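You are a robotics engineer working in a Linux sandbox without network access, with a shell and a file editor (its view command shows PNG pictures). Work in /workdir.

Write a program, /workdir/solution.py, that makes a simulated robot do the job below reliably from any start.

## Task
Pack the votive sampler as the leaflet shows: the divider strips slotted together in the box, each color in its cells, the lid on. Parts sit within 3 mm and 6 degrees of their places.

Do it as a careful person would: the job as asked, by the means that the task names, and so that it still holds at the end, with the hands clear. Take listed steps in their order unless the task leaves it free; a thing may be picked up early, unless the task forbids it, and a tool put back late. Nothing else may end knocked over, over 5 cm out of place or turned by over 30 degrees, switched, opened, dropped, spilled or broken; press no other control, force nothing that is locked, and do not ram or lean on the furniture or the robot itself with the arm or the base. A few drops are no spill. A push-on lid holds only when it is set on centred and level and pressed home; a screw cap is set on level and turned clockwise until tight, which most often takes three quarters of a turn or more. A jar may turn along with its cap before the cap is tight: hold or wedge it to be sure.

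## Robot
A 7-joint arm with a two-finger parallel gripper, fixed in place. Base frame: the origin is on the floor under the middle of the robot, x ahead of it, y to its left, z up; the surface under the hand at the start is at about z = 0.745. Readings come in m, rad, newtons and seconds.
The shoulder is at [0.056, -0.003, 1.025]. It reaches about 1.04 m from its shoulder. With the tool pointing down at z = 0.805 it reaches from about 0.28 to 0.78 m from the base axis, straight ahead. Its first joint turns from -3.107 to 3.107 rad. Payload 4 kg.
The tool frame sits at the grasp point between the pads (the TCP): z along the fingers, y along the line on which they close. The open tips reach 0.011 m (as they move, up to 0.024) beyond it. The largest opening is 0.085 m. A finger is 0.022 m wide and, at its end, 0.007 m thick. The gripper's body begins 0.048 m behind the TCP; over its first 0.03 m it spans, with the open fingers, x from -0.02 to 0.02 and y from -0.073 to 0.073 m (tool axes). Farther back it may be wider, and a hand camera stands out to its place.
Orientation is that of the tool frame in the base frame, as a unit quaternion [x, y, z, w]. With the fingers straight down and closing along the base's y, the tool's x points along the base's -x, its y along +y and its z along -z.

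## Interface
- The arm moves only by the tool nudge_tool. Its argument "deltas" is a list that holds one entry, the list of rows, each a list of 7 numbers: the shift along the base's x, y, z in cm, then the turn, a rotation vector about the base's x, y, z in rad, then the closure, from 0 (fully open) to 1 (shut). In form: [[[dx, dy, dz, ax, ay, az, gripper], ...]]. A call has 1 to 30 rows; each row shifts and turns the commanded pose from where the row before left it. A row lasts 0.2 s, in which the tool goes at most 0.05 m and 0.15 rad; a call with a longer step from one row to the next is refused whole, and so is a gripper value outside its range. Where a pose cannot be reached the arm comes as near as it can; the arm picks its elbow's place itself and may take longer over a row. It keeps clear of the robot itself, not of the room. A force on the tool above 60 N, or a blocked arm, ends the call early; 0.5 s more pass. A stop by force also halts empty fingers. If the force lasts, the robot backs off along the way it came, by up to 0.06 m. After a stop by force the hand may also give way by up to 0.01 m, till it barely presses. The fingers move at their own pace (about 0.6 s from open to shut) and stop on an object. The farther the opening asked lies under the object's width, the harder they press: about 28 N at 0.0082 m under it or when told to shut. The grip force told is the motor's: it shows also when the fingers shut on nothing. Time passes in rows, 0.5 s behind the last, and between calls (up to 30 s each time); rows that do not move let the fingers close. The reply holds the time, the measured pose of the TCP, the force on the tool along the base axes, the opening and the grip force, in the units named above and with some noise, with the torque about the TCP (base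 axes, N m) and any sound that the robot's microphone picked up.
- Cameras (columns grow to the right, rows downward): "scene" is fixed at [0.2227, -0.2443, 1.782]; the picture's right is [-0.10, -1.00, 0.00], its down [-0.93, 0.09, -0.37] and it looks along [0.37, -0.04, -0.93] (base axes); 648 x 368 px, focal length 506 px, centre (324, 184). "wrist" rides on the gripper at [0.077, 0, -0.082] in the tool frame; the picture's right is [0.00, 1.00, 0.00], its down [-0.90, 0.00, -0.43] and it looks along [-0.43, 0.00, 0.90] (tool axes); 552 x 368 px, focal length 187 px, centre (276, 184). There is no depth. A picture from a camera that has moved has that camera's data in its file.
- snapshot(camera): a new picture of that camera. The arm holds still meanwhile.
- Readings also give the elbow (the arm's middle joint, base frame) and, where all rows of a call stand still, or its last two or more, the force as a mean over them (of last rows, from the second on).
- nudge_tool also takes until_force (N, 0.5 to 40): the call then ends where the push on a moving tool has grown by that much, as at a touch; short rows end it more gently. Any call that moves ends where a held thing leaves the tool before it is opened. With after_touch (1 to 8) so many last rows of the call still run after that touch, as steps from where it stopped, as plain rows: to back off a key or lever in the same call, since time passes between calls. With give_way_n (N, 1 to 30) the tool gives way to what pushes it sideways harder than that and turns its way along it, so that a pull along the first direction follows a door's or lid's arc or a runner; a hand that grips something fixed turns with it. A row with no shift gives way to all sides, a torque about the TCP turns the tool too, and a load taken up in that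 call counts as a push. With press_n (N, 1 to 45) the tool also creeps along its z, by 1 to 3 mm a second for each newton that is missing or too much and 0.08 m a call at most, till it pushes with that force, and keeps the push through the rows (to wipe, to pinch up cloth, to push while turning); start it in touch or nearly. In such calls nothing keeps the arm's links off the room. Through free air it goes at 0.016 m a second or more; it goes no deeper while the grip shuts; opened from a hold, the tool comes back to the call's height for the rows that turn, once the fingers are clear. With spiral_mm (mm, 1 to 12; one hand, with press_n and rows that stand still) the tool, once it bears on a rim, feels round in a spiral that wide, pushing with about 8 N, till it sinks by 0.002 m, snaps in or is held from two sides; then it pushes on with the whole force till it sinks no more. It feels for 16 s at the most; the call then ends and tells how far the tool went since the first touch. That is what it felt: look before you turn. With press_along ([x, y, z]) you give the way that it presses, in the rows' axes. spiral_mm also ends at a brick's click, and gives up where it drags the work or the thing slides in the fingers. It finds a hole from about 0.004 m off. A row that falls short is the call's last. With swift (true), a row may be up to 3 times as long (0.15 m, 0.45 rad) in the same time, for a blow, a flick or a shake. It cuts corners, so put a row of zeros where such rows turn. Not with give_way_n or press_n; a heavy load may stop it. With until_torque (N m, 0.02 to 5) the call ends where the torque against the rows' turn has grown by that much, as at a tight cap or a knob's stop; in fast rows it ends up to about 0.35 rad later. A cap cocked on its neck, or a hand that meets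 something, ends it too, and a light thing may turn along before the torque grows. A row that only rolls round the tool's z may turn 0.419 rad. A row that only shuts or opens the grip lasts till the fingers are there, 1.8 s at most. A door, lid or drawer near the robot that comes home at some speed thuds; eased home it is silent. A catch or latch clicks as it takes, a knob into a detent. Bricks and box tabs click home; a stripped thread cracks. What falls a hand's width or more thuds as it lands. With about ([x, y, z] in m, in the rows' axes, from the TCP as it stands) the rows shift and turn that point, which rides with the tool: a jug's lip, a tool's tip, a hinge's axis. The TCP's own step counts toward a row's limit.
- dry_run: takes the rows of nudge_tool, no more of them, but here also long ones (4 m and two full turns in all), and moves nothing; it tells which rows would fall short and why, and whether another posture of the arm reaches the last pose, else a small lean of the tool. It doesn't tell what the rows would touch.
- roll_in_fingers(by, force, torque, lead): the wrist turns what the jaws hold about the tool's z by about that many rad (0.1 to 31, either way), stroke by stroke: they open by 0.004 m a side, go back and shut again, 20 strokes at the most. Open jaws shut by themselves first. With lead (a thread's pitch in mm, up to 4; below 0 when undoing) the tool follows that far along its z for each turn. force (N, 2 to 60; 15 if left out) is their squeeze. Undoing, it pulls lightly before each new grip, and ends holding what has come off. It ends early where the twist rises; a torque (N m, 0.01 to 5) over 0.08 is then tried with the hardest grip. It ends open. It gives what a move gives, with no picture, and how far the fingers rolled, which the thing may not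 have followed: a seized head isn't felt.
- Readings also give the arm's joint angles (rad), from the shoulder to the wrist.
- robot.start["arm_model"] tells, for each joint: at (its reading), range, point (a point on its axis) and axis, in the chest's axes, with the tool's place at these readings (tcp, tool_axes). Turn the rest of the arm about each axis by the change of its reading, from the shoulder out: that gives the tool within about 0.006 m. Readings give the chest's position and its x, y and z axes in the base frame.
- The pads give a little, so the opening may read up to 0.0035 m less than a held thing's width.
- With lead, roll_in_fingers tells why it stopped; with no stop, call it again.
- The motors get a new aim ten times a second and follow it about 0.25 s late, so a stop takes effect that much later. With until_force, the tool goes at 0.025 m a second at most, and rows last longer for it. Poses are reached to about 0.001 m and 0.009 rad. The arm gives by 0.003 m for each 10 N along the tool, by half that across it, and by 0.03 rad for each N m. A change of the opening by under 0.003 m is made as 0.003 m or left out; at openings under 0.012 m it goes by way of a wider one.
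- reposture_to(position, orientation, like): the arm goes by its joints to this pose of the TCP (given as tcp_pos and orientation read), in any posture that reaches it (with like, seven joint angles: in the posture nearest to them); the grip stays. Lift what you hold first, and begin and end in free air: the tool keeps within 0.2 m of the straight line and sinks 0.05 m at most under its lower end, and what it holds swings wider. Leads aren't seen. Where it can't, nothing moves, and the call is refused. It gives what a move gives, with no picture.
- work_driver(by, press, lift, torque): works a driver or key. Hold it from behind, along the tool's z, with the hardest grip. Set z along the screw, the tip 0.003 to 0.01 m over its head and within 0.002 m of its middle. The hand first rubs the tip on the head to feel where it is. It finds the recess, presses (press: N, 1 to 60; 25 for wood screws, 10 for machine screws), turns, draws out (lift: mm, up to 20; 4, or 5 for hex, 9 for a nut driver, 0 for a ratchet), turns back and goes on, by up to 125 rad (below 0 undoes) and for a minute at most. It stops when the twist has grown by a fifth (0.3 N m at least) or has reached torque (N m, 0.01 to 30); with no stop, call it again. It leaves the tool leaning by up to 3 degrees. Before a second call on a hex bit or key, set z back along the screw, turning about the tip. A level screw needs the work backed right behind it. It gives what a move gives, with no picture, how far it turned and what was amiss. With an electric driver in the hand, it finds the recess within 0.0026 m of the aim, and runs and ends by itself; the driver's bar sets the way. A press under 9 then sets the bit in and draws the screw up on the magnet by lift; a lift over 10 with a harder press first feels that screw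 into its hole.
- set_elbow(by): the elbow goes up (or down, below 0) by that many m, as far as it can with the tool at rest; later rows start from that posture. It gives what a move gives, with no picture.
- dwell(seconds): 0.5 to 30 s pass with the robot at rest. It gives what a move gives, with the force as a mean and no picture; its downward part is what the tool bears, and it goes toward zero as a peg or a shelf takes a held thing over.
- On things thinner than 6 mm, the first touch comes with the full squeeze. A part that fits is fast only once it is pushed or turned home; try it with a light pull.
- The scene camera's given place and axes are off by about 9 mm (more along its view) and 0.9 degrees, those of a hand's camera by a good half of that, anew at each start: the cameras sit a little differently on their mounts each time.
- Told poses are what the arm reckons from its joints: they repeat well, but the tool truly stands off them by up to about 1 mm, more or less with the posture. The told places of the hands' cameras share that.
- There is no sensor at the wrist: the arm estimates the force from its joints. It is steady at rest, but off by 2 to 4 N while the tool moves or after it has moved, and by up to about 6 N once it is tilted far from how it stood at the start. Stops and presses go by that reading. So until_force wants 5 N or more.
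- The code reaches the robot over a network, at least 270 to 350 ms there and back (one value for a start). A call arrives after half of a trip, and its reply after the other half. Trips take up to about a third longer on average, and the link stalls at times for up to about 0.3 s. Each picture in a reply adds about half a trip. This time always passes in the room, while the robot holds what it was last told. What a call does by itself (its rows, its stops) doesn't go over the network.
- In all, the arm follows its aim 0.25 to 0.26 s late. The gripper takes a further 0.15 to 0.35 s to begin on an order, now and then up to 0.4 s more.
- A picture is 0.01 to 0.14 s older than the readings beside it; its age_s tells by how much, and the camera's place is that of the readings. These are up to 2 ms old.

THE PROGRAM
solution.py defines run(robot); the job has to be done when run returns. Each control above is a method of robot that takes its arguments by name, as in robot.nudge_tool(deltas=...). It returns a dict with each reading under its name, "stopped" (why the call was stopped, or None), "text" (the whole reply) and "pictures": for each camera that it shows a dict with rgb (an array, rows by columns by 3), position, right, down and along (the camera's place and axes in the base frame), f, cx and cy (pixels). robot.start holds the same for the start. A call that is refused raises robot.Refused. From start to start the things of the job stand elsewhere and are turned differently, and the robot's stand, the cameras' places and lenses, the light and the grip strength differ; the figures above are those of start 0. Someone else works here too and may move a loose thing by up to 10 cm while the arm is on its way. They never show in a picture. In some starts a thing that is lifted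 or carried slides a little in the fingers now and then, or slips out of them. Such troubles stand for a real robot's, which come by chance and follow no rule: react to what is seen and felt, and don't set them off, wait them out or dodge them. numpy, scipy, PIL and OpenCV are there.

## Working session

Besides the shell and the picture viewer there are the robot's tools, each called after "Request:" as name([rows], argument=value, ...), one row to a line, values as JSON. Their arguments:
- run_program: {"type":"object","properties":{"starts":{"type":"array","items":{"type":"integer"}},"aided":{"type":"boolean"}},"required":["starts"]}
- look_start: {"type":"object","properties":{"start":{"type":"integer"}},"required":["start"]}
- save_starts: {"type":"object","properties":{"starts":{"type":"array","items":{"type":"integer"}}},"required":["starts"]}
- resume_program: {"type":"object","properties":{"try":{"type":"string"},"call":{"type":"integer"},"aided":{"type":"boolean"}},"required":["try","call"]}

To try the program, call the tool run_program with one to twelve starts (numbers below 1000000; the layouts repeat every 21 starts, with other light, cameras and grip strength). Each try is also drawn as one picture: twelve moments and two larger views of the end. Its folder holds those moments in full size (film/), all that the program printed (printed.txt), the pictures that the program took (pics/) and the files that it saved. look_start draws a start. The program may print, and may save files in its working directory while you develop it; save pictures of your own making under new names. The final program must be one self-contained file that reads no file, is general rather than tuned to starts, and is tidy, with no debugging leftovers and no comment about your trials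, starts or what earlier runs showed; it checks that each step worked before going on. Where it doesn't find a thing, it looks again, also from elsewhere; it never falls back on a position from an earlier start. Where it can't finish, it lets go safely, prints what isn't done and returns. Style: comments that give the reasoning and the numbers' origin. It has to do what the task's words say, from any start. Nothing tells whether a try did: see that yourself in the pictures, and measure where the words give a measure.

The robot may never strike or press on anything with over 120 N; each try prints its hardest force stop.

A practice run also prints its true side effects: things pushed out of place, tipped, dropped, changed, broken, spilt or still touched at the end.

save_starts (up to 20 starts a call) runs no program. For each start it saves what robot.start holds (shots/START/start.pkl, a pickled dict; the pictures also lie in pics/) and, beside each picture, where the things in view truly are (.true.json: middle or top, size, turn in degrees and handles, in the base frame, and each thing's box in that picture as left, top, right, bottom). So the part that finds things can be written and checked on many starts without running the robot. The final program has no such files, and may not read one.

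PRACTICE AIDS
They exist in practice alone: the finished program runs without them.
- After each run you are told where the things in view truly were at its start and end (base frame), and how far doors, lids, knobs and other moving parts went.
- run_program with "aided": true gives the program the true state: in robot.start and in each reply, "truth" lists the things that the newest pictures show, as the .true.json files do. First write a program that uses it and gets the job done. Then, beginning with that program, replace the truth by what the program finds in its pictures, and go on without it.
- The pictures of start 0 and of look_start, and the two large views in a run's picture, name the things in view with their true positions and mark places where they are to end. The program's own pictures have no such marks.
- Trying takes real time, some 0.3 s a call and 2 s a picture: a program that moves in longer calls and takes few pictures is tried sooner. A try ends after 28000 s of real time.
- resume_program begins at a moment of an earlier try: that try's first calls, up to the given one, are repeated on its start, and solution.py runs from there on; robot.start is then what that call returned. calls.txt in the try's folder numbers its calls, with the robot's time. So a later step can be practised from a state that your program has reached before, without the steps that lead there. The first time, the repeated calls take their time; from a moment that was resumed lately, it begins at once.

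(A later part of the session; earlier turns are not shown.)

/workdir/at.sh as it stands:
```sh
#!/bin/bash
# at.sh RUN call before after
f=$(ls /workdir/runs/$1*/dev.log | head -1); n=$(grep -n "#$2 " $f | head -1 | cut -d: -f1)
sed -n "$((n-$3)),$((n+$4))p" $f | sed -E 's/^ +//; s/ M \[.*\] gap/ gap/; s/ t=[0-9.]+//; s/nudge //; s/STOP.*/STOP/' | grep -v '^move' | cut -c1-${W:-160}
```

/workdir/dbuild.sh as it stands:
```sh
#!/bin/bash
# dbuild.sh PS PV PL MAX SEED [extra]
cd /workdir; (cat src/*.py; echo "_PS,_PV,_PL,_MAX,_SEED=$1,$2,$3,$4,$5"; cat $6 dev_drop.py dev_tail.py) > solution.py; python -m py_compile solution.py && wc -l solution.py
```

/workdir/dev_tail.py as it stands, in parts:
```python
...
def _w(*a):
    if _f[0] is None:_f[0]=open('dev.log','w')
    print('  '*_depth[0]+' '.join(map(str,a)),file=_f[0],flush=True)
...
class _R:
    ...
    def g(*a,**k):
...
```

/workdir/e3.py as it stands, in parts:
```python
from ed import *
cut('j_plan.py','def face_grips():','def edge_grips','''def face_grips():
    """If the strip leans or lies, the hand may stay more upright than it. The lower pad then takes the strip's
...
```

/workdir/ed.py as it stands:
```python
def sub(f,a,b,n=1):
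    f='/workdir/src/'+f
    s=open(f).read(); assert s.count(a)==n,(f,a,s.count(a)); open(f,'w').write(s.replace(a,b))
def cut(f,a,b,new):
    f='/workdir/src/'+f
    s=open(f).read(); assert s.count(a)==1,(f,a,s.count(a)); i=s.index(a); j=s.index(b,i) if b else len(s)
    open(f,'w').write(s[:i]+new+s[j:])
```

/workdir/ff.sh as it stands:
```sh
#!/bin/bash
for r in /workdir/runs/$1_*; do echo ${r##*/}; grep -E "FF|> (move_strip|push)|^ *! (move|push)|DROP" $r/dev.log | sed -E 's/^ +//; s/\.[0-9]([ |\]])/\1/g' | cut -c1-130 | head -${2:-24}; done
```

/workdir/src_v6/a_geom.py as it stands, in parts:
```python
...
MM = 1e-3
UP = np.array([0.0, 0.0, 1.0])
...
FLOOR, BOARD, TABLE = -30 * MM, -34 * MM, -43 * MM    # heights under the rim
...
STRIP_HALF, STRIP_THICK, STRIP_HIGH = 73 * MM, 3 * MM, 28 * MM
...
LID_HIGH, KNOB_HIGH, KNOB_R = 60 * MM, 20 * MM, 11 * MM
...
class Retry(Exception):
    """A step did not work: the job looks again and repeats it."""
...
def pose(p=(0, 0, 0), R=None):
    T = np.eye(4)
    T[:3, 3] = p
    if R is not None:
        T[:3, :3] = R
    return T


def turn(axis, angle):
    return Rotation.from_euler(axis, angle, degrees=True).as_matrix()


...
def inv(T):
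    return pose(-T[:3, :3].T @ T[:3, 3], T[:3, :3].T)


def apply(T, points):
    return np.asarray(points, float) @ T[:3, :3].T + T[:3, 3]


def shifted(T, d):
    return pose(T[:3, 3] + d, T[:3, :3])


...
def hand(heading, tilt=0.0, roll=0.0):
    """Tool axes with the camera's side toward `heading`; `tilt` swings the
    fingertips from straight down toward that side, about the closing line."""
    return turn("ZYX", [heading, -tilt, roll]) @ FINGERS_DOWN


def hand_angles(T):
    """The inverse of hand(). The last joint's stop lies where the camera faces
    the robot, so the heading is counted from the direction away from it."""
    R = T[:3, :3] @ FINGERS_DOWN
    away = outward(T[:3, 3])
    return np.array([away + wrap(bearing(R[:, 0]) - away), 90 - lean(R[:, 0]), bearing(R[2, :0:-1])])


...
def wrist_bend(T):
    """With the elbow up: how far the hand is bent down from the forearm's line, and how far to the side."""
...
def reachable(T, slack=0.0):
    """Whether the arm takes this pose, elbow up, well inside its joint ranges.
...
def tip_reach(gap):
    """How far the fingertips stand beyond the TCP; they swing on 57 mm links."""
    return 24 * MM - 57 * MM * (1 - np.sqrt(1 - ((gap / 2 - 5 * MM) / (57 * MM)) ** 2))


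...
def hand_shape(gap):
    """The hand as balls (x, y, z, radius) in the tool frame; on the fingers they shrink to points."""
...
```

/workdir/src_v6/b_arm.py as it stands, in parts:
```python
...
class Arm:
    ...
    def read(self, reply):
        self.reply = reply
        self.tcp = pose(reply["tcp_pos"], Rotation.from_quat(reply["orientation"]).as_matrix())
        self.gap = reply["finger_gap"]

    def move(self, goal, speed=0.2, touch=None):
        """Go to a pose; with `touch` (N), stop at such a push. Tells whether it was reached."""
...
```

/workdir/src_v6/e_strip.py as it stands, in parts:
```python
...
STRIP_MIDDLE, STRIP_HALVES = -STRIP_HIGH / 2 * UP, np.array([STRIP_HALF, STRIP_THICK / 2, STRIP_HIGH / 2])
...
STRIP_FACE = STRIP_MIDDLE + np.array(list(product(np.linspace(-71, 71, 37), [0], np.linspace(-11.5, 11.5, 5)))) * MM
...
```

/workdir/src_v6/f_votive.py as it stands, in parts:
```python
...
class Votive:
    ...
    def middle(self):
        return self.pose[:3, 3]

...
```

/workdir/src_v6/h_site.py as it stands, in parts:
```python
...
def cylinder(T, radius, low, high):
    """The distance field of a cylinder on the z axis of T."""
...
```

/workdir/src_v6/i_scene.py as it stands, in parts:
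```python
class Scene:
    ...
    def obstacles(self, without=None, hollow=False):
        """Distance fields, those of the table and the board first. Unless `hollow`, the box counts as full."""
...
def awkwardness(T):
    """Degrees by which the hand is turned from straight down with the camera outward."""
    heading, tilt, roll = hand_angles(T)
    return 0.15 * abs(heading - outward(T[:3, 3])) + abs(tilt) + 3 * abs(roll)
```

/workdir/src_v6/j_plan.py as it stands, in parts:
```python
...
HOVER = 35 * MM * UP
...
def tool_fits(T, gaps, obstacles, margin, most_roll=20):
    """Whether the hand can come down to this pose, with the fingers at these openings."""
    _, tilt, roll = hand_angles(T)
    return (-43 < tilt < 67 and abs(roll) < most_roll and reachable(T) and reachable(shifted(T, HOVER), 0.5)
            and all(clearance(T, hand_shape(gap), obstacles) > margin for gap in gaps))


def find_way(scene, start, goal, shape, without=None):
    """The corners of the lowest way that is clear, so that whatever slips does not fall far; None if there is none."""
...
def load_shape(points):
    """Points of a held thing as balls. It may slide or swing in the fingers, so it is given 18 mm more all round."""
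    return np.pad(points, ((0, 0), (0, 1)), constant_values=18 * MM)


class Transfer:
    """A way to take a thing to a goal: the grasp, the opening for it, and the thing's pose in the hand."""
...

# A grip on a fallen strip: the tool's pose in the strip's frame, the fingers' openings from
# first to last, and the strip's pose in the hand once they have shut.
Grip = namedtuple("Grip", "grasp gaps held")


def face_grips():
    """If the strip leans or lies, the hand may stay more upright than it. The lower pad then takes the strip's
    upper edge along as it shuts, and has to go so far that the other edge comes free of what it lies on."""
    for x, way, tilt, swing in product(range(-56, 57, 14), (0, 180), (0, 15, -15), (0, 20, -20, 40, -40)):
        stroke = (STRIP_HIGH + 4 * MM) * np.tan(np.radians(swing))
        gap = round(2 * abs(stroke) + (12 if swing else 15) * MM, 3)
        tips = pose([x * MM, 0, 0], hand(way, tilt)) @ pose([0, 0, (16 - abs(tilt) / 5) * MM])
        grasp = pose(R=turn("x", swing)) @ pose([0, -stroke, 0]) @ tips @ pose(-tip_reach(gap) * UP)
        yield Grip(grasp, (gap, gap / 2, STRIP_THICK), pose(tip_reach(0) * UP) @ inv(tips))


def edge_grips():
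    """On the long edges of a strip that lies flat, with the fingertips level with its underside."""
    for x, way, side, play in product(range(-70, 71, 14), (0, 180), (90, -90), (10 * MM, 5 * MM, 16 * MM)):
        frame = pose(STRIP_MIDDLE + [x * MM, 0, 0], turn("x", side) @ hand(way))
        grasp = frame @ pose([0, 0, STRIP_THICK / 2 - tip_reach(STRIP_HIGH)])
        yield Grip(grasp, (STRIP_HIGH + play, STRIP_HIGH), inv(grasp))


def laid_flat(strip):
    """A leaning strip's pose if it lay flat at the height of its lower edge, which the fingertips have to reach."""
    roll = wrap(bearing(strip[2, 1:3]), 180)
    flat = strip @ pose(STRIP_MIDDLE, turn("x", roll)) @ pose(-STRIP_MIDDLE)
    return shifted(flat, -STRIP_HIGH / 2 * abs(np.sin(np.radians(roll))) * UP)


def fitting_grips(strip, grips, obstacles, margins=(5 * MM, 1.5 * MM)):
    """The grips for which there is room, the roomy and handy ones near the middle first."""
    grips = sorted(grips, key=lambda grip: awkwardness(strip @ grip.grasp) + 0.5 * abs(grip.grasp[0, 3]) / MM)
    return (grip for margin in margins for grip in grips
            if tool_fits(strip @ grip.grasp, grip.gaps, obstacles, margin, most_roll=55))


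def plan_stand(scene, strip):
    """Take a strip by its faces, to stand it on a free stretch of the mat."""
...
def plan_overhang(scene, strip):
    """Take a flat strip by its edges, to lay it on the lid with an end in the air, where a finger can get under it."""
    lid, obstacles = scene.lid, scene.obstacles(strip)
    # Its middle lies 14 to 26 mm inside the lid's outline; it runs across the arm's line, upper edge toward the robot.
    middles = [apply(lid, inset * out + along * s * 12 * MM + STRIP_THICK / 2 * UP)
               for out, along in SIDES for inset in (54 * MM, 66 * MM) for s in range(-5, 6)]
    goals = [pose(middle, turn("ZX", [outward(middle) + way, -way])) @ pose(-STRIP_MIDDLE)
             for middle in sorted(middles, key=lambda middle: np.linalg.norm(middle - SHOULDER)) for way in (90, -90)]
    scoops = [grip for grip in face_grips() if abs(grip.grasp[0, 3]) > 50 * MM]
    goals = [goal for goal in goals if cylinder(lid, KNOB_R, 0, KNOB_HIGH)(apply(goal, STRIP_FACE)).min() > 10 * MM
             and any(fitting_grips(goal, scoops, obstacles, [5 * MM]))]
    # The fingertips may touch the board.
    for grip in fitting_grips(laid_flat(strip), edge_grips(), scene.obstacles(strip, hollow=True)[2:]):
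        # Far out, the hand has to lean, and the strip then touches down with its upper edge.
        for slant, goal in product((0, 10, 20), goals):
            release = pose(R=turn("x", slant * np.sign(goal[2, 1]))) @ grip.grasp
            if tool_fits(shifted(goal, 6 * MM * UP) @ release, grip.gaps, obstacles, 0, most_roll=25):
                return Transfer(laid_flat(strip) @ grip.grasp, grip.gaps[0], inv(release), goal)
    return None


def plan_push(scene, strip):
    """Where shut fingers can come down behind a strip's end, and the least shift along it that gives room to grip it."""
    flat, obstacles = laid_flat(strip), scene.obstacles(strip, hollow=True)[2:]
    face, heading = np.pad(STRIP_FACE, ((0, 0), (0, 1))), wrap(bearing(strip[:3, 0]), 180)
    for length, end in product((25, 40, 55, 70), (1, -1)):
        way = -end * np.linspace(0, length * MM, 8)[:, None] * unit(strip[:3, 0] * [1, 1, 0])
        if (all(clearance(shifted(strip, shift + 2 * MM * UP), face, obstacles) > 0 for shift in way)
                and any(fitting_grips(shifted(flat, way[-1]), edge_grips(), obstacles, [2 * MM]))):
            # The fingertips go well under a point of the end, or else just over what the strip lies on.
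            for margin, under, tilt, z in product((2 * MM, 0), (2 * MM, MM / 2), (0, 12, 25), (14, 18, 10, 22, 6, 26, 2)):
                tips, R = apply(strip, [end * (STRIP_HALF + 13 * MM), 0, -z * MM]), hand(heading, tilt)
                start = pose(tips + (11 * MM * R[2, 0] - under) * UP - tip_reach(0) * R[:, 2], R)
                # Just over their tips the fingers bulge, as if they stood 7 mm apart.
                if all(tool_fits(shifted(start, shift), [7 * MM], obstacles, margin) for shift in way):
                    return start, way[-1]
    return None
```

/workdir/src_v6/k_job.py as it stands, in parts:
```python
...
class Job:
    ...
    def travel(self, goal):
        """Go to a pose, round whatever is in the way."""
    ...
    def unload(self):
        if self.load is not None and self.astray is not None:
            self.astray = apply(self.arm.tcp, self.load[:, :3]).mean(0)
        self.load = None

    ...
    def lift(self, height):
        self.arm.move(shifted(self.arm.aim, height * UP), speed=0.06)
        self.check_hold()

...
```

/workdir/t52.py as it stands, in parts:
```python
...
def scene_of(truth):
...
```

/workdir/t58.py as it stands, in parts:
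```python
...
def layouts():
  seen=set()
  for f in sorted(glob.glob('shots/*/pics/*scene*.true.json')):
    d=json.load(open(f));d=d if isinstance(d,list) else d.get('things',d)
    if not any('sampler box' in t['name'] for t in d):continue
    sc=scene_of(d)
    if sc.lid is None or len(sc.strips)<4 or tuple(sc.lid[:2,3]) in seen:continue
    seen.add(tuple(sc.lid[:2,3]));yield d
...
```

View /workdir/pics/a.png

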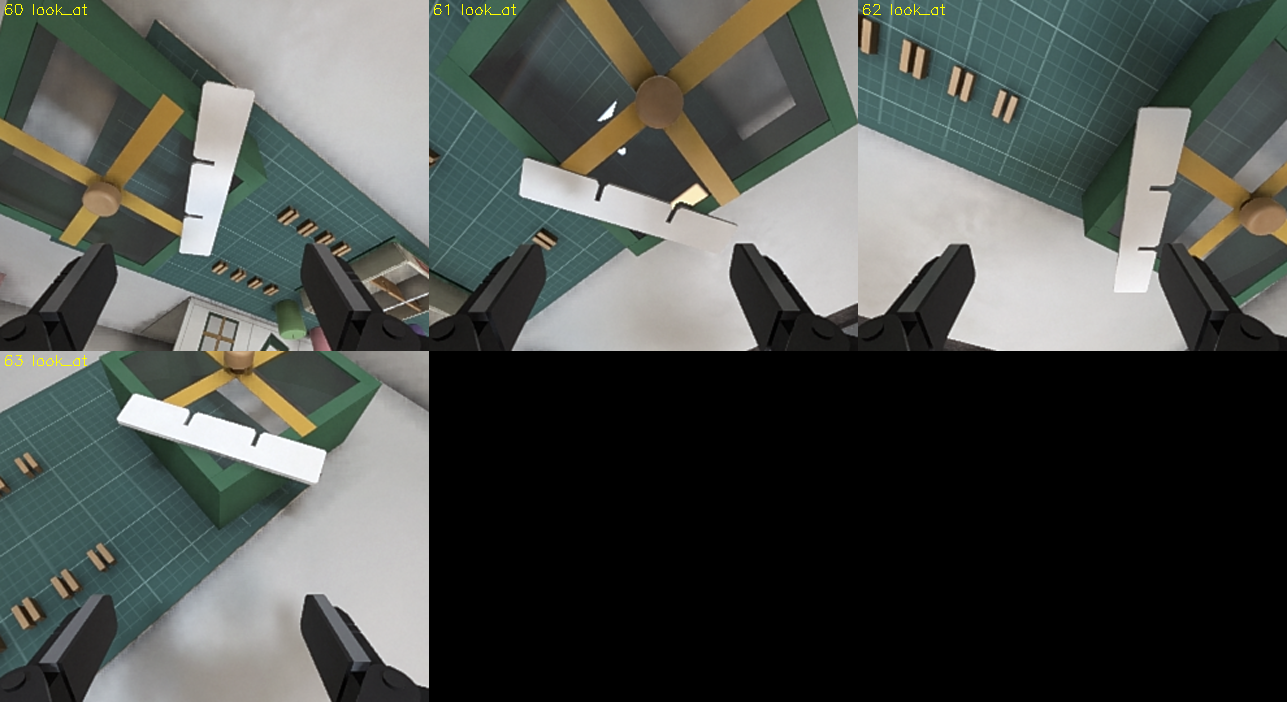

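```bash
cd /workdir && python - <<'E'
from ed import *
sub('j_plan.py','''# A grip on a fallen strip: the tool's pose in the strip's frame, the fingers' openings from
# first to last, and the strip's pose in the hand once they have shut.
Grip = namedtuple("Grip", "grasp gaps held")
''','''# A grip on a fallen strip: the tool's pose in the strip's frame, the fingers' openings from first
# to last, the strip's pose in the hand once they have shut, and the angle by which they swing it.
Grip = namedtuple("Grip", "grasp gaps held swing")
SWINGS = (0, 10, 20, 30, 40)      # the steeper the lower pad meets the strip, the sooner it pushes it away
''')
sub('j_plan.py','''    for x, way, tilt, swing in product(range(-56, 57, 14), (0, 180), (0, 15, -15), (0, 20, -20, 40, -40)):
        stroke = (STRIP_HIGH + 4 * MM) * np.tan(np.radians(swing))
        gap = round(2 * abs(stroke) + (12 if swing else 15) * MM, 3)
        tips = pose([x * MM, 0, 0], hand(way, tilt)) @ pose([0, 0, (16 - abs(tilt) / 5) * MM])
        grasp = pose(R=turn("x", swing)) @ pose([0, -stroke, 0]) @ tips @ pose(-tip_reach(gap) * UP)
        yield Grip(grasp, (gap, gap / 2, STRIP_THICK), pose(tip_reach(0) * UP) @ inv(tips))
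''','''    for x, way, tilt, swing, side in product(range(-56, 57, 14), (0, 180), (0, 15, -15), SWINGS, (1, -1)):
        stroke = (STRIP_HIGH + 4 * MM) * np.tan(np.radians(swing))
        gap = round(2 * stroke + 14 * MM, 3)
        tips = pose([x * MM, 0, 0], hand(way, tilt)) @ pose([0, 0, (16 - abs(tilt) / 5) * MM])
        grasp = pose(R=turn("x", side * swing)) @ pose([0, -side * stroke, 0]) @ tips @ pose(-tip_reach(gap) * UP)
        yield Grip(grasp, (gap, gap / 2, STRIP_THICK), pose(tip_reach(0) * UP) @ inv(tips), swing)
''')
sub('j_plan.py','STRIP_HIGH), inv(grasp))','STRIP_HIGH), inv(grasp), 0)')
sub('j_plan.py','''    """The grips for which there is room, the roomy and handy ones near the middle first."""
    grips = sorted(grips, key=lambda grip: awkwardness(strip @ grip.grasp) + 0.5 * abs(grip.grasp[0, 3]) / MM)''','''    """The grips for which there is room: first the roomy ones, with little swing, handy and near the middle."""
    grips = sorted(grips, key=lambda g: (g.swing, awkwardness(strip @ g.grasp) + 0.5 * abs(g.grasp[0, 3]) / MM))''')
sub('j_plan.py','most_roll=55','most_roll=75')
cut('j_plan.py','''    scoops = [grip for''','def plan_push','''    goals = [goal for goal in goals if cylinder(lid, KNOB_R, 0, KNOB_HIGH)(apply(goal, STRIP_FACE)).min() > 10 * MM]
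    # The fingertips may touch the board.
    grips = list(fitting_grips(laid_flat(strip), edge_grips(), scene.obstacles(strip, hollow=True)[2:]))
    for swing in SWINGS[2:] if grips else ():
        scoops = [grip for grip in face_grips() if abs(grip.grasp[0, 3]) > 50 * MM and grip.swing == swing]
        good = [goal for goal in goals if any(fitting_grips(goal, scoops, obstacles, [5 * MM]))]
        # Far out, the hand has to lean, and the strip then touches down with its upper edge.
        for grip, slant, goal in product(grips, (0, 10, 20), good):
            release = pose(R=turn("x", slant * np.sign(goal[2, 1]))) @ grip.grasp
            if tool_fits(shifted(goal, 6 * MM * UP) @ release, grip.gaps, obstacles, 0, most_roll=25):
                return Transfer(laid_flat(strip) @ grip.grasp, grip.gaps[0], inv(release), goal)
    return None


''')
E
cat > t64.py <<'E'
exec(open('t58.py').read().split('L=list')[0])
for d in list(layouts())[int(sys.argv[1])::2]:
    sc=scene_of(d);sc.strips=[]
    strip=sc.box@pose([0,0,FLOOR+1.5*MM],turn('ZX',[70,90]))@pose(-STRIP_MIDDLE)
    t0=time.time();o=plan_overhang(sc,strip);t1=time.time()
    if not o:print('none');continue
    s=plan_stand(sc,o.goal);h=shifted(o.goal@inv(o.held),HOVER)
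    w=s and find_way(sc,h,s.grasp@pose(-HOVER),hand_shape(s.gap));w2=s and find_way(sc,shifted(s.grasp,.03*UP),shifted(s.goal@inv(s.held),HOVER),np.vstack([hand_shape(.003),load_shape(apply(s.held,STRIP_FACE))]))
    print(np.round(sc.lid[:2,3],2),s and (np.round(hand_angles(s.grasp)),np.round(wrist_bend(s.grasp))),bool(w),bool(w2),'%.0fs %.0fs'%(t1-t0,time.time()-t1),flush=True)
E
python t64.py 0 > /tmp/o1.txt & python t64.py 1 > /tmp/o2.txt; wait; cat /tmp/o1.txt /tmp/o2.txt | sed 's/array//g'
```

```text
[ 0.56 -0.61] (([ 41.,   0., -70.]), ([-63.,   8.])) True True 2s 2s
[ 0.64 -0.58] (([ 49.,   0., -70.]), ([-54.,   7.])) True True 2s 2s
[ 0.62 -0.53] (([ 50.,   0., -70.]), ([-65.,   6.])) True True 2s 2s
[ 0.61 -0.56] (([ 45.,   0., -70.]), ([-64.,   8.])) True True 2s 2s
[ 0.58 -0.6 ] (([-144.,    0.,   70.]), ([-58.,   5.])) True True 2s 3s
[ 0.55 -0.49] (([ 48.,   0., -70.]), ([-80.,   7.])) False True 2s 2s
[ 0.59 -0.57] (([-139.,   -0.,   70.]), ([-64.,   6.])) True True 2s 3s
[ 0.55 -0.51] (([-140.,    0.,   70.]), ([-77.,   7.])) True True 2s 4s
[ 0.55 -0.55] (([ 44.,   0., -70.]), ([-72.,   9.])) True True 2s 2s
[ 0.6  -0.62] (([ 44.,   0., -70.]), ([-55.,   5.])) True True 2s 2s
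[ 0.61 -0.34] (([-125.,   -0.,   70.]), ([-80.,  10.])) False True 1s 5s
[ 0.61 -0.5 ] (([-136.,    0.,   70.]), ([-69.,   6.])) True True 2s 3s
[ 0.59 -0.48] (([-132.,   -0.,   70.]), ([-75.,   9.])) True True 2s 2s
[ 0.68 -0.57] (([-135.,    0.,   70.]), ([-54.,   5.])) True True 2s 4s
[ 0.69 -0.46] (([-130.,    0.,   70.]), ([-63.,   6.])) True True 2s 3s
[ 0.66 -0.63] (([-138.,   -0.,   70.]), ([-49.,   5.])) True True 2s 4s
[ 0.53 -0.55] (([-141.,    0.,   70.]), ([-75.,   7.])) True True 2s 3s
[ 0.61 -0.53] (([ 47.,   0., -70.]), ([-66.,   8.])) True True 2s 2s
[ 0.69 -0.54] (([-133.,    0.,   70.]), ([-56.,   5.])) True True 2s 3s
[ 0.58 -0.5 ] (([ 47.,   0., -70.]), ([-74.,   9.])) True True 2s 2s
[ 0.62 -0.51] (([ 52.,   0., -70.]), ([-65.,   6.])) True True 2s 1s
```

```bash
cd /workdir && python - <<'E'
from ed import *
sub('j_plan.py','''            if tool_fits(strip @ grip.grasp, grip.gaps, obstacles, margin, most_roll=75))''','''            if reachable(strip @ grip.grasp @ pose(-HOVER)) and tool_fits(strip @ grip.grasp, grip.gaps, obstacles, margin, 75))''')
E
python t64.py 0 > /tmp/o1.txt & python t64.py 1 > /tmp/o2.txt; wait; cat /tmp/o1.txt /tmp/o2.txt | sed 's/array//g' | grep -v "70.\]), .*True True"
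cat > dev_flat.py <<'E'

def _fill(s,cell):s.closed=True
Job.fill=_fill
_ts=Job.take_strip
def _ts1(s,strip):
    held=_ts(s,strip);k=s.scene.seated;s._done=getattr(s,'_done',set())
    if k in _CASES and k not in s._done:
        s._done.add(k);x,y,z,yaw,roll=_CASES[k];a=s.arm
        T=s.scene.box@pose(np.array([x,y,z])*MM,turn('ZX',[yaw,roll]))@pose(-STRIP_MIDDLE)
        s.travel(shifted(T,.04*UP)@inv(held));a.move(T@inv(held),speed=.05,touch=8)
        a.grip(.03);s.unload();s.lift(.04);_w('DROP');raise Retry('dev')
    return held
_ts1.__name__='take_strip';Job.take_strip=_ts1
_CASES={0:(0,0,-8,45,25),3:(30,-200,-8,90,-25)}
E
./dbuild.sh 0 0 0 2 2 dev_flat.py
```

```text
[ 0.61 -0.34] (([-125.,    0.,   50.]), ([-39.,   5.])) True True 4s 2s
1996 solution.py
```

Request:
run_program(starts=[114,1016,1013], aided=true)

```text
start 114: the program ran to its end; ended at 955 s after 483 calls; force stops 0; side effects: none; picture: runs/035_start114/film.png
truly, at the start (base frame, m): brown divider strip middle [0.615, -0.228, 0.768], turned 0.0 degrees; white divider strip middle [0.615, -0.261, 0.768], turned 0.0 degrees; brown divider strip middle [0.615, -0.294, 0.768], turned 0.0 degrees; white divider strip middle [0.615, -0.327, 0.768], turned 0.0 degrees; pink votive middle [0.5, 0.076, 0.779], turned 23.0 degrees; pink votive middle [0.736, -0.031, 0.779], turned -39.0 degrees; pink votive middle [0.629, 0.268, 0.779], turned -45.0 degrees; green votive middle [0.434, 0.186, 0.765], turned -87.0 degrees; green votive middle [0.702, -0.164, 0.779], turned -102.0 degrees; green votive middle [0.81, 0.18, 0.765], turned 90.0 degrees; purple votive middle [0.411, -0.104, 0.77], turned -145.0 degrees; purple votive middle [0.713, 0.109, 0.779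], turned 80.0 degrees; purple votive middle [0.623, 0.104, 0.779], turned 3.0 degrees; window lid middle [0.582, -0.503, 0.794], turned -5.0 degrees; sampler box middle [0.58, -0.11, 0.771], turned -90.0 degrees; sampler packing board middle [0.625, -0.11, 0.754], turned -90.0 degrees
truly, at the end (base frame, m): brown divider strip middle [0.556, -0.107, 0.772], turned 89.0 degrees; white divider strip middle [0.581, -0.082, 0.772], turned -1.0 degrees; brown divider strip middle [0.606, -0.107, 0.772], turned 89.0 degrees; white divider strip middle [0.581, -0.132, 0.772], turned -1.0 degrees; pink votive middle [0.5, 0.076, 0.779], turned 23.0 degrees; pink votive middle [0.736, -0.031, 0.779], turned -39.0 degrees; pink votive middle [0.629, 0.268, 0.779], turned -45.0 degrees; green votive middle [0.434, 0.186, 0.765], turned -87.0 degrees; green votive middle [0.702, -0.164, 0.779], turned -102.0 degrees; green votive middle [0.81, 0.18, 0.765], turned 90.0 degrees; purple votive middle [0.411, -0.104, 0.77], turned -145.0 degrees; purple votive middle [0.713, 0.109, 0.779], turned 80.0 degrees; purple votive middle [0.623, 0.104, 0.779], turned 3.0 degrees; window lid middle [0.582, -0.503, 0.794], turned -5.0 degrees; sampler box middle [0.581, -0.107, 0.771], turned -91.0 degrees; sampler packing board middle [0.625, -0.11, 0.754], turned -90.0 degrees
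place_strip 46 dev
recover_strip 99 it slipped out of the fingers
recover_strip 166 it slipped out of the fingers
place_strip 379 it slipped out of the fingers
The sampler is packed.

start 1016: the program ran to its end; ended at 776 s after 391 calls; force stops 0; side effects: none; picture: runs/035_start1016/film.png
truly, at the start (base frame, m): brown divider strip middle [0.615, -0.028, 0.768], turned 0.0 degrees; white divider strip middle [0.615, -0.061, 0.768], turned 0.0 degrees; brown divider strip middle [0.615, -0.094, 0.768], turned 0.0 degrees; white divider strip middle [0.615, -0.127, 0.768], turned 0.0 degrees; pink votive middle [0.547, 0.28, 0.779], turned -62.0 degrees; pink votive middle [0.726, 0.035, 0.779], turned 92.0 degrees; pink votive middle [0.392, 0.402, 0.77], turned -142.0 degrees; green votive middle [0.537, 0.44, 0.779], turned 60.0 degrees; green votive middle [0.641, 0.24, 0.779], turned 169.0 degrees; green votive middle [0.659, 0.467, 0.779], turned -14.0 degrees; purple votive middle [0.586, 0.367, 0.779], turned 106.0 degrees; purple votive middle [0.718, 0.132, 0.779], turned -170.0 degrees; purple votive middle [0.69, 0.3, 0.779], turned -90.0 degrees; window lid middle [0.613, -0.336, 0.794], turned 126.0 degrees
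truly, at the end (base frame, m): brown divider strip middle [0.555, 0.088, 0.772], turned 90.0 degrees; white divider strip middle [0.58, 0.113, 0.772], turned 0.0 degrees; brown divider strip middle [0.605, 0.088, 0.772], turned 90.0 degrees; white divider strip middle [0.58, 0.063, 0.772], turned -180.0 degrees; pink votive middle [0.547, 0.28, 0.779], turned -62.0 degrees; pink votive middle [0.726, 0.035, 0.779], turned 92.0 degrees; pink votive middle [0.392, 0.402, 0.77], turned -142.0 degrees; green votive middle [0.537, 0.44, 0.779], turned 61.0 degrees; green votive middle [0.659, 0.467, 0.779], turned -14.0 degrees; purple votive middle [0.586, 0.367, 0.779], turned 106.0 degrees; purple votive middle [0.718, 0.132, 0.779], turned -170.0 degrees; purple votive middle [0.69, 0.3, 0.779], turned -90.0 degrees; window lid middle [0.614, -0.339, 0.793], turned 126.0 degrees; sampler box middle [0.58, 0.089, 0.771], turned -90.0 degrees; sampler packing board middle [0.625, 0.09, 0.754], turned -90.0 degrees; votive sampler leaflet middle [0.88, 0.09, 0.878], turned -90.0 degrees
place_strip 45 dev
recover_strip 108 the strip met something on its way down
place_strip 283 dev
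The sampler is packed.

start 1013: the program ran to its end; ended at 672 s after 334 calls; force stops 0; side effects: none; picture: runs/035_start1013/film.png
truly, at the start (base frame, m): brown divider strip middle [0.615, -0.228, 0.768], turned 0.0 degrees; white divider strip middle [0.615, -0.261, 0.768], turned 0.0 degrees; brown divider strip middle [0.615, -0.294, 0.768], turned 0.0 degrees; white divider strip middle [0.615, -0.327, 0.768], turned 0.0 degrees; pink votive middle [0.607, 0.261, 0.779], turned 83.0 degrees; pink votive middle [0.67, 0.017, 0.779], turned -86.0 degrees; pink votive middle [0.521, 0.188, 0.779], turned -112.0 degrees; green votive middle [0.462, 0.111, 0.773], turned -28.0 degrees; green votive middle [0.604, 0.037, 0.779], turned -8.0 degrees; green votive middle [0.762, 0.235, 0.779], turned -121.0 degrees; purple votive middle [0.548, 0.113, 0.779], turned -98.0 degrees; purple votive middle [0.705, -0.045, 0.779], turned -176.0 degrees; purple votive middle [0.712, 0.098, 0.779], turned 71.0 degrees; window lid middle [0.546, -0.487, 0.794], turned -115.0 degrees; sampler box middle [0.58, -0.11, 0.771], turned -90.0 degrees; sampler packing board middle [0.625, -0.11, 0.754], turned -90.0 degrees
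truly, at the end (base frame, m): brown divider strip middle [0.556, -0.112, 0.772], turned -90.0 degrees; white divider strip middle [0.58, -0.087, 0.772], turned 0.0 degrees; brown divider strip middle [0.605, -0.112, 0.772], turned 90.0 degrees; white divider strip middle [0.58, -0.137, 0.772], turned -180.0 degrees; pink votive middle [0.607, 0.261, 0.779], turned 83.0 degrees; green votive middle [0.462, 0.111, 0.773], turned -28.0 degrees; green votive middle [0.604, 0.037, 0.779], turned -8.0 degrees; green votive middle [0.762, 0.235, 0.779], turned -121.0 degrees; purple votive middle [0.705, -0.045, 0.779], turned -176.0 degrees; window lid middle [0.544, -0.489, 0.793], turned -114.0 degrees; sampler box middle [0.581, -0.112, 0.771], turned -90.0 degrees; sampler packing board middle [0.625, -0.11, 0.754], turned -90.0 degrees; votive sampler leaflet middle [0.88, -0.11, 0.878], turned -90.0 degrees
place_strip 46 dev
place_strip 227 dev
The sampler is packed.
```

```bash
cd /workdir && ./ff.sh 035 40 | cut -c1-112 | sed 's/ | off.*//'; W=120 ./at.sh 035_start114 99 8 2 | cut -c1-100;  W=120 ./at.sh 035_start114 166 8 2 | cut -c1-100
```

```text
035_start1013
DROP
FF v15 brown at [6, -6, -29] yaw 45 lean 90
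> move_strip  graspH[586.2 -116.0 780.8|45.1 -0.1 0.0] gap 38 toH[535.5 -424.8 842.0|-131.8 0.0 0.0] 0.028
> move_strip  graspH[560.9 -372.3 833.3|48.2 0.0 -70.0] gap 37 toH[649.8 90.3 789.7|-45.0 0.0 0.0] 0.003
FF v21 brown at [27, 244, -20] yaw -45 lean 0
DROP
FF v39 white at [21, -200, -31] yaw 90 lean 92
> move_strip  graspH[602.7 -311.5 777.8|-90.1 -0.1 0.0] gap 38 toH[548.9 -420.3 842.8|-130.7 -0.0 0.0] 0.02807
> move_strip  graspH[564.1 -378.0 834.2|49.3 0.0 -70.0] gap 37 toH[611.6 -333.7 789.7|-90.0 0.0 0.0] 0.003
FF v45 white at [30, -173, -19] yaw 90 lean 0
035_start1016
DROP
FF v15 brown at [6, -6, -29] yaw 45 lean 90
> move_strip  graspH[586.2 83.8 780.6|45.0 0.1 0.0] gap 38 toH[526.3 -320.0 839.5|-124.5 0.0 0.0] 0.02801
> move_strip  graspH[497.3 -368.0 838.4|-124.5 0.0 50.0] gap 68 toH[636.0 -180.1 789.5|-0.0 0.0 0.0] 0.003
! move_strip Retry('the strip met something on its way down')
FF v31 brown at [-40, -426, 29] yaw 66 lean 88
> move_strip  graspH[519.6 -388.8 834.7|-125.0 5.7 47.7] gap 68 toH[633.7 -180.3 792.1|-0.0 15.0 -0.0] 0.003
FF v35 brown at [-4, -269, -22] yaw 0 lean 3
DROP
FF v53 white at [20, -200, -31] yaw -90 lean 92
> move_strip  graspH[601.6 -111.8 777.8|-89.9 -0.1 0.0] gap 38 toH[614.1 -258.7 844.5|-115.0 0.0 0.0] 0.02807
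> move_strip  graspH[630.2 -204.4 840.8|65.0 0.0 -60.0] gap 51 toH[541.6 -221.1 789.5|-135.0 0.0 0.0] 0.003
FF v59 white at [2, -269, -19] yaw 45 lean 0
035_start114
DROP
FF v15 brown at [6, -7, -29] yaw 45 lean 90
> move_strip  graspH[585.7 -116.5 780.3|44.9 0.1 0.0] gap 38 toH[520.2 -449.9 838.0|-134.3 0.0 0.0] 0.02801
! move_strip Retry('it slipped out of the fingers')
FF v31 brown at [11, -130, -25] yaw 2 lean 90
> move_strip  graspH[523.6 -241.5 790.3|1.9 -5.1 0.0] gap 38 toH[569.2 -399.6 837.9|-134.3 0.0 -0.0] 0.02801
! move_strip Retry('it slipped out of the fingers')
FF v47 brown at [13, -97, -32] yaw -1 lean 89
> push_strip  T[593.8 -193.0 755.3|-1.0 -0.3 -88.9]
FF v53 brown at [-27, -96, -32] yaw -1 lean 91
> move_strip  graspH[482.8 -204.6 777.2|-1.2 0.0 -0.0] gap 38 toH[471.6 -499.7 838.1|45.7 -0.0 0.0] 0.02805
> move_strip  graspH[469.9 -478.5 829.4|-134.3 -0.0 70.0] gap 37 toH[550.3 104.4 789.2|-90.0 0.0 0.0] 0.003
FF v59 brown at [-30, 270, -20] yaw 90 lean 0
FF v77 white at [16, -107, -25] yaw -10 lean 106
> move_strip  graspH[636.2 -220.1 782.1|-10.2 2.8 -0.0] gap 33 toH[549.6 -419.9 838.2|45.6 0.0 -0.0] 0.02778
> move_strip  graspH[469.7 -478.8 829.5|-134.4 -0.0 70.0] gap 37 toH[551.7 108.1 789.2|-90.0 0.0 0.0] 0.003
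FF v83 white at [-36, 272, -19] yaw 90 lean 0
#95 4 10 H[585.7 -116.8 780.4|45.0 0.1 -0.1] F [-1.8  0.9  3.8] gap 38.4 0.1 J [-12, 48, 0, 86, 0, 4
#96 2  H[585.7 -116.1 781.5|44.9 -0.0 -0.1] F [0.1 0.6 5.2] gap 28.1 29.9 J [-12, 48, 0, 86, 0, 46, 
#97 3  H[585.1 -116.3 808.6|44.9 0.1 -0.0] F [ 1.7  1.8 -1.2] gap 28.1 29.5 J [-12, 45, 0, 85, 0, 49
#98 2  H[585.3 -117.0 853.5|44.9 0.1 -0.0] F [ 0.9  0.6 -2.2] gap 28.1 29.3 J [-13, 41, 0, 83, 0, 56
#99 23  H[582.2 -267.8 863.2|-37.0 -0.2 0.3] F [-0.1  0.4 -0.4] gap 0.0 24.1 J [-17, 47, 20, 70, -16
! move_strip Retry('it slipped out of the fingers')
! recover_strip Retry('it slipped out of the fingers')
#161 4 10 H[523.2 -240.7 788.3|2.1 -5.2 -0.0] F [1.  0.  1.3] gap 37.5 0.2 J [-41, 52, -27, 83, 28, 
#162 2  H[523.3 -240.6 788.8|2.1 -5.2 -0.0] F [0.9 0.3 1.7] gap 28.1 29.8 J [-41, 51, -27, 83, 28, 5
#163 3  H[523.0 -241.1 818.6|1.9 -5.2 -0.0] F [ 2.  -0.5 -0.9] gap 28.1 30.1 J [-41, 49, -28, 82, 26
#164 set_e   H[523.2 -241.2 818.5|1.9 -5.2 -0.0] F [ 2.1  0.6 -0.3] gap 28.1 29.9 J [-31, 46, -9, 83
#165 1  H[523.7 -241.0 848.4|1.9 -5.2 -0.0] F [-0.8 -1.6 -0.6] gap 28.1 29.5 J [-32, 43, -9, 81, 10,
#166 6  H[532.6 -143.5 848.4|0.4 5.5 -0.2] F [-1.3  1.9 -1.6] gap 0.0 24.2 J [-25, 35, -11, 99, 7, 4
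! move_strip Retry('it slipped out of the fingers')
! recover_strip Retry('it slipped out of the fingers')
```

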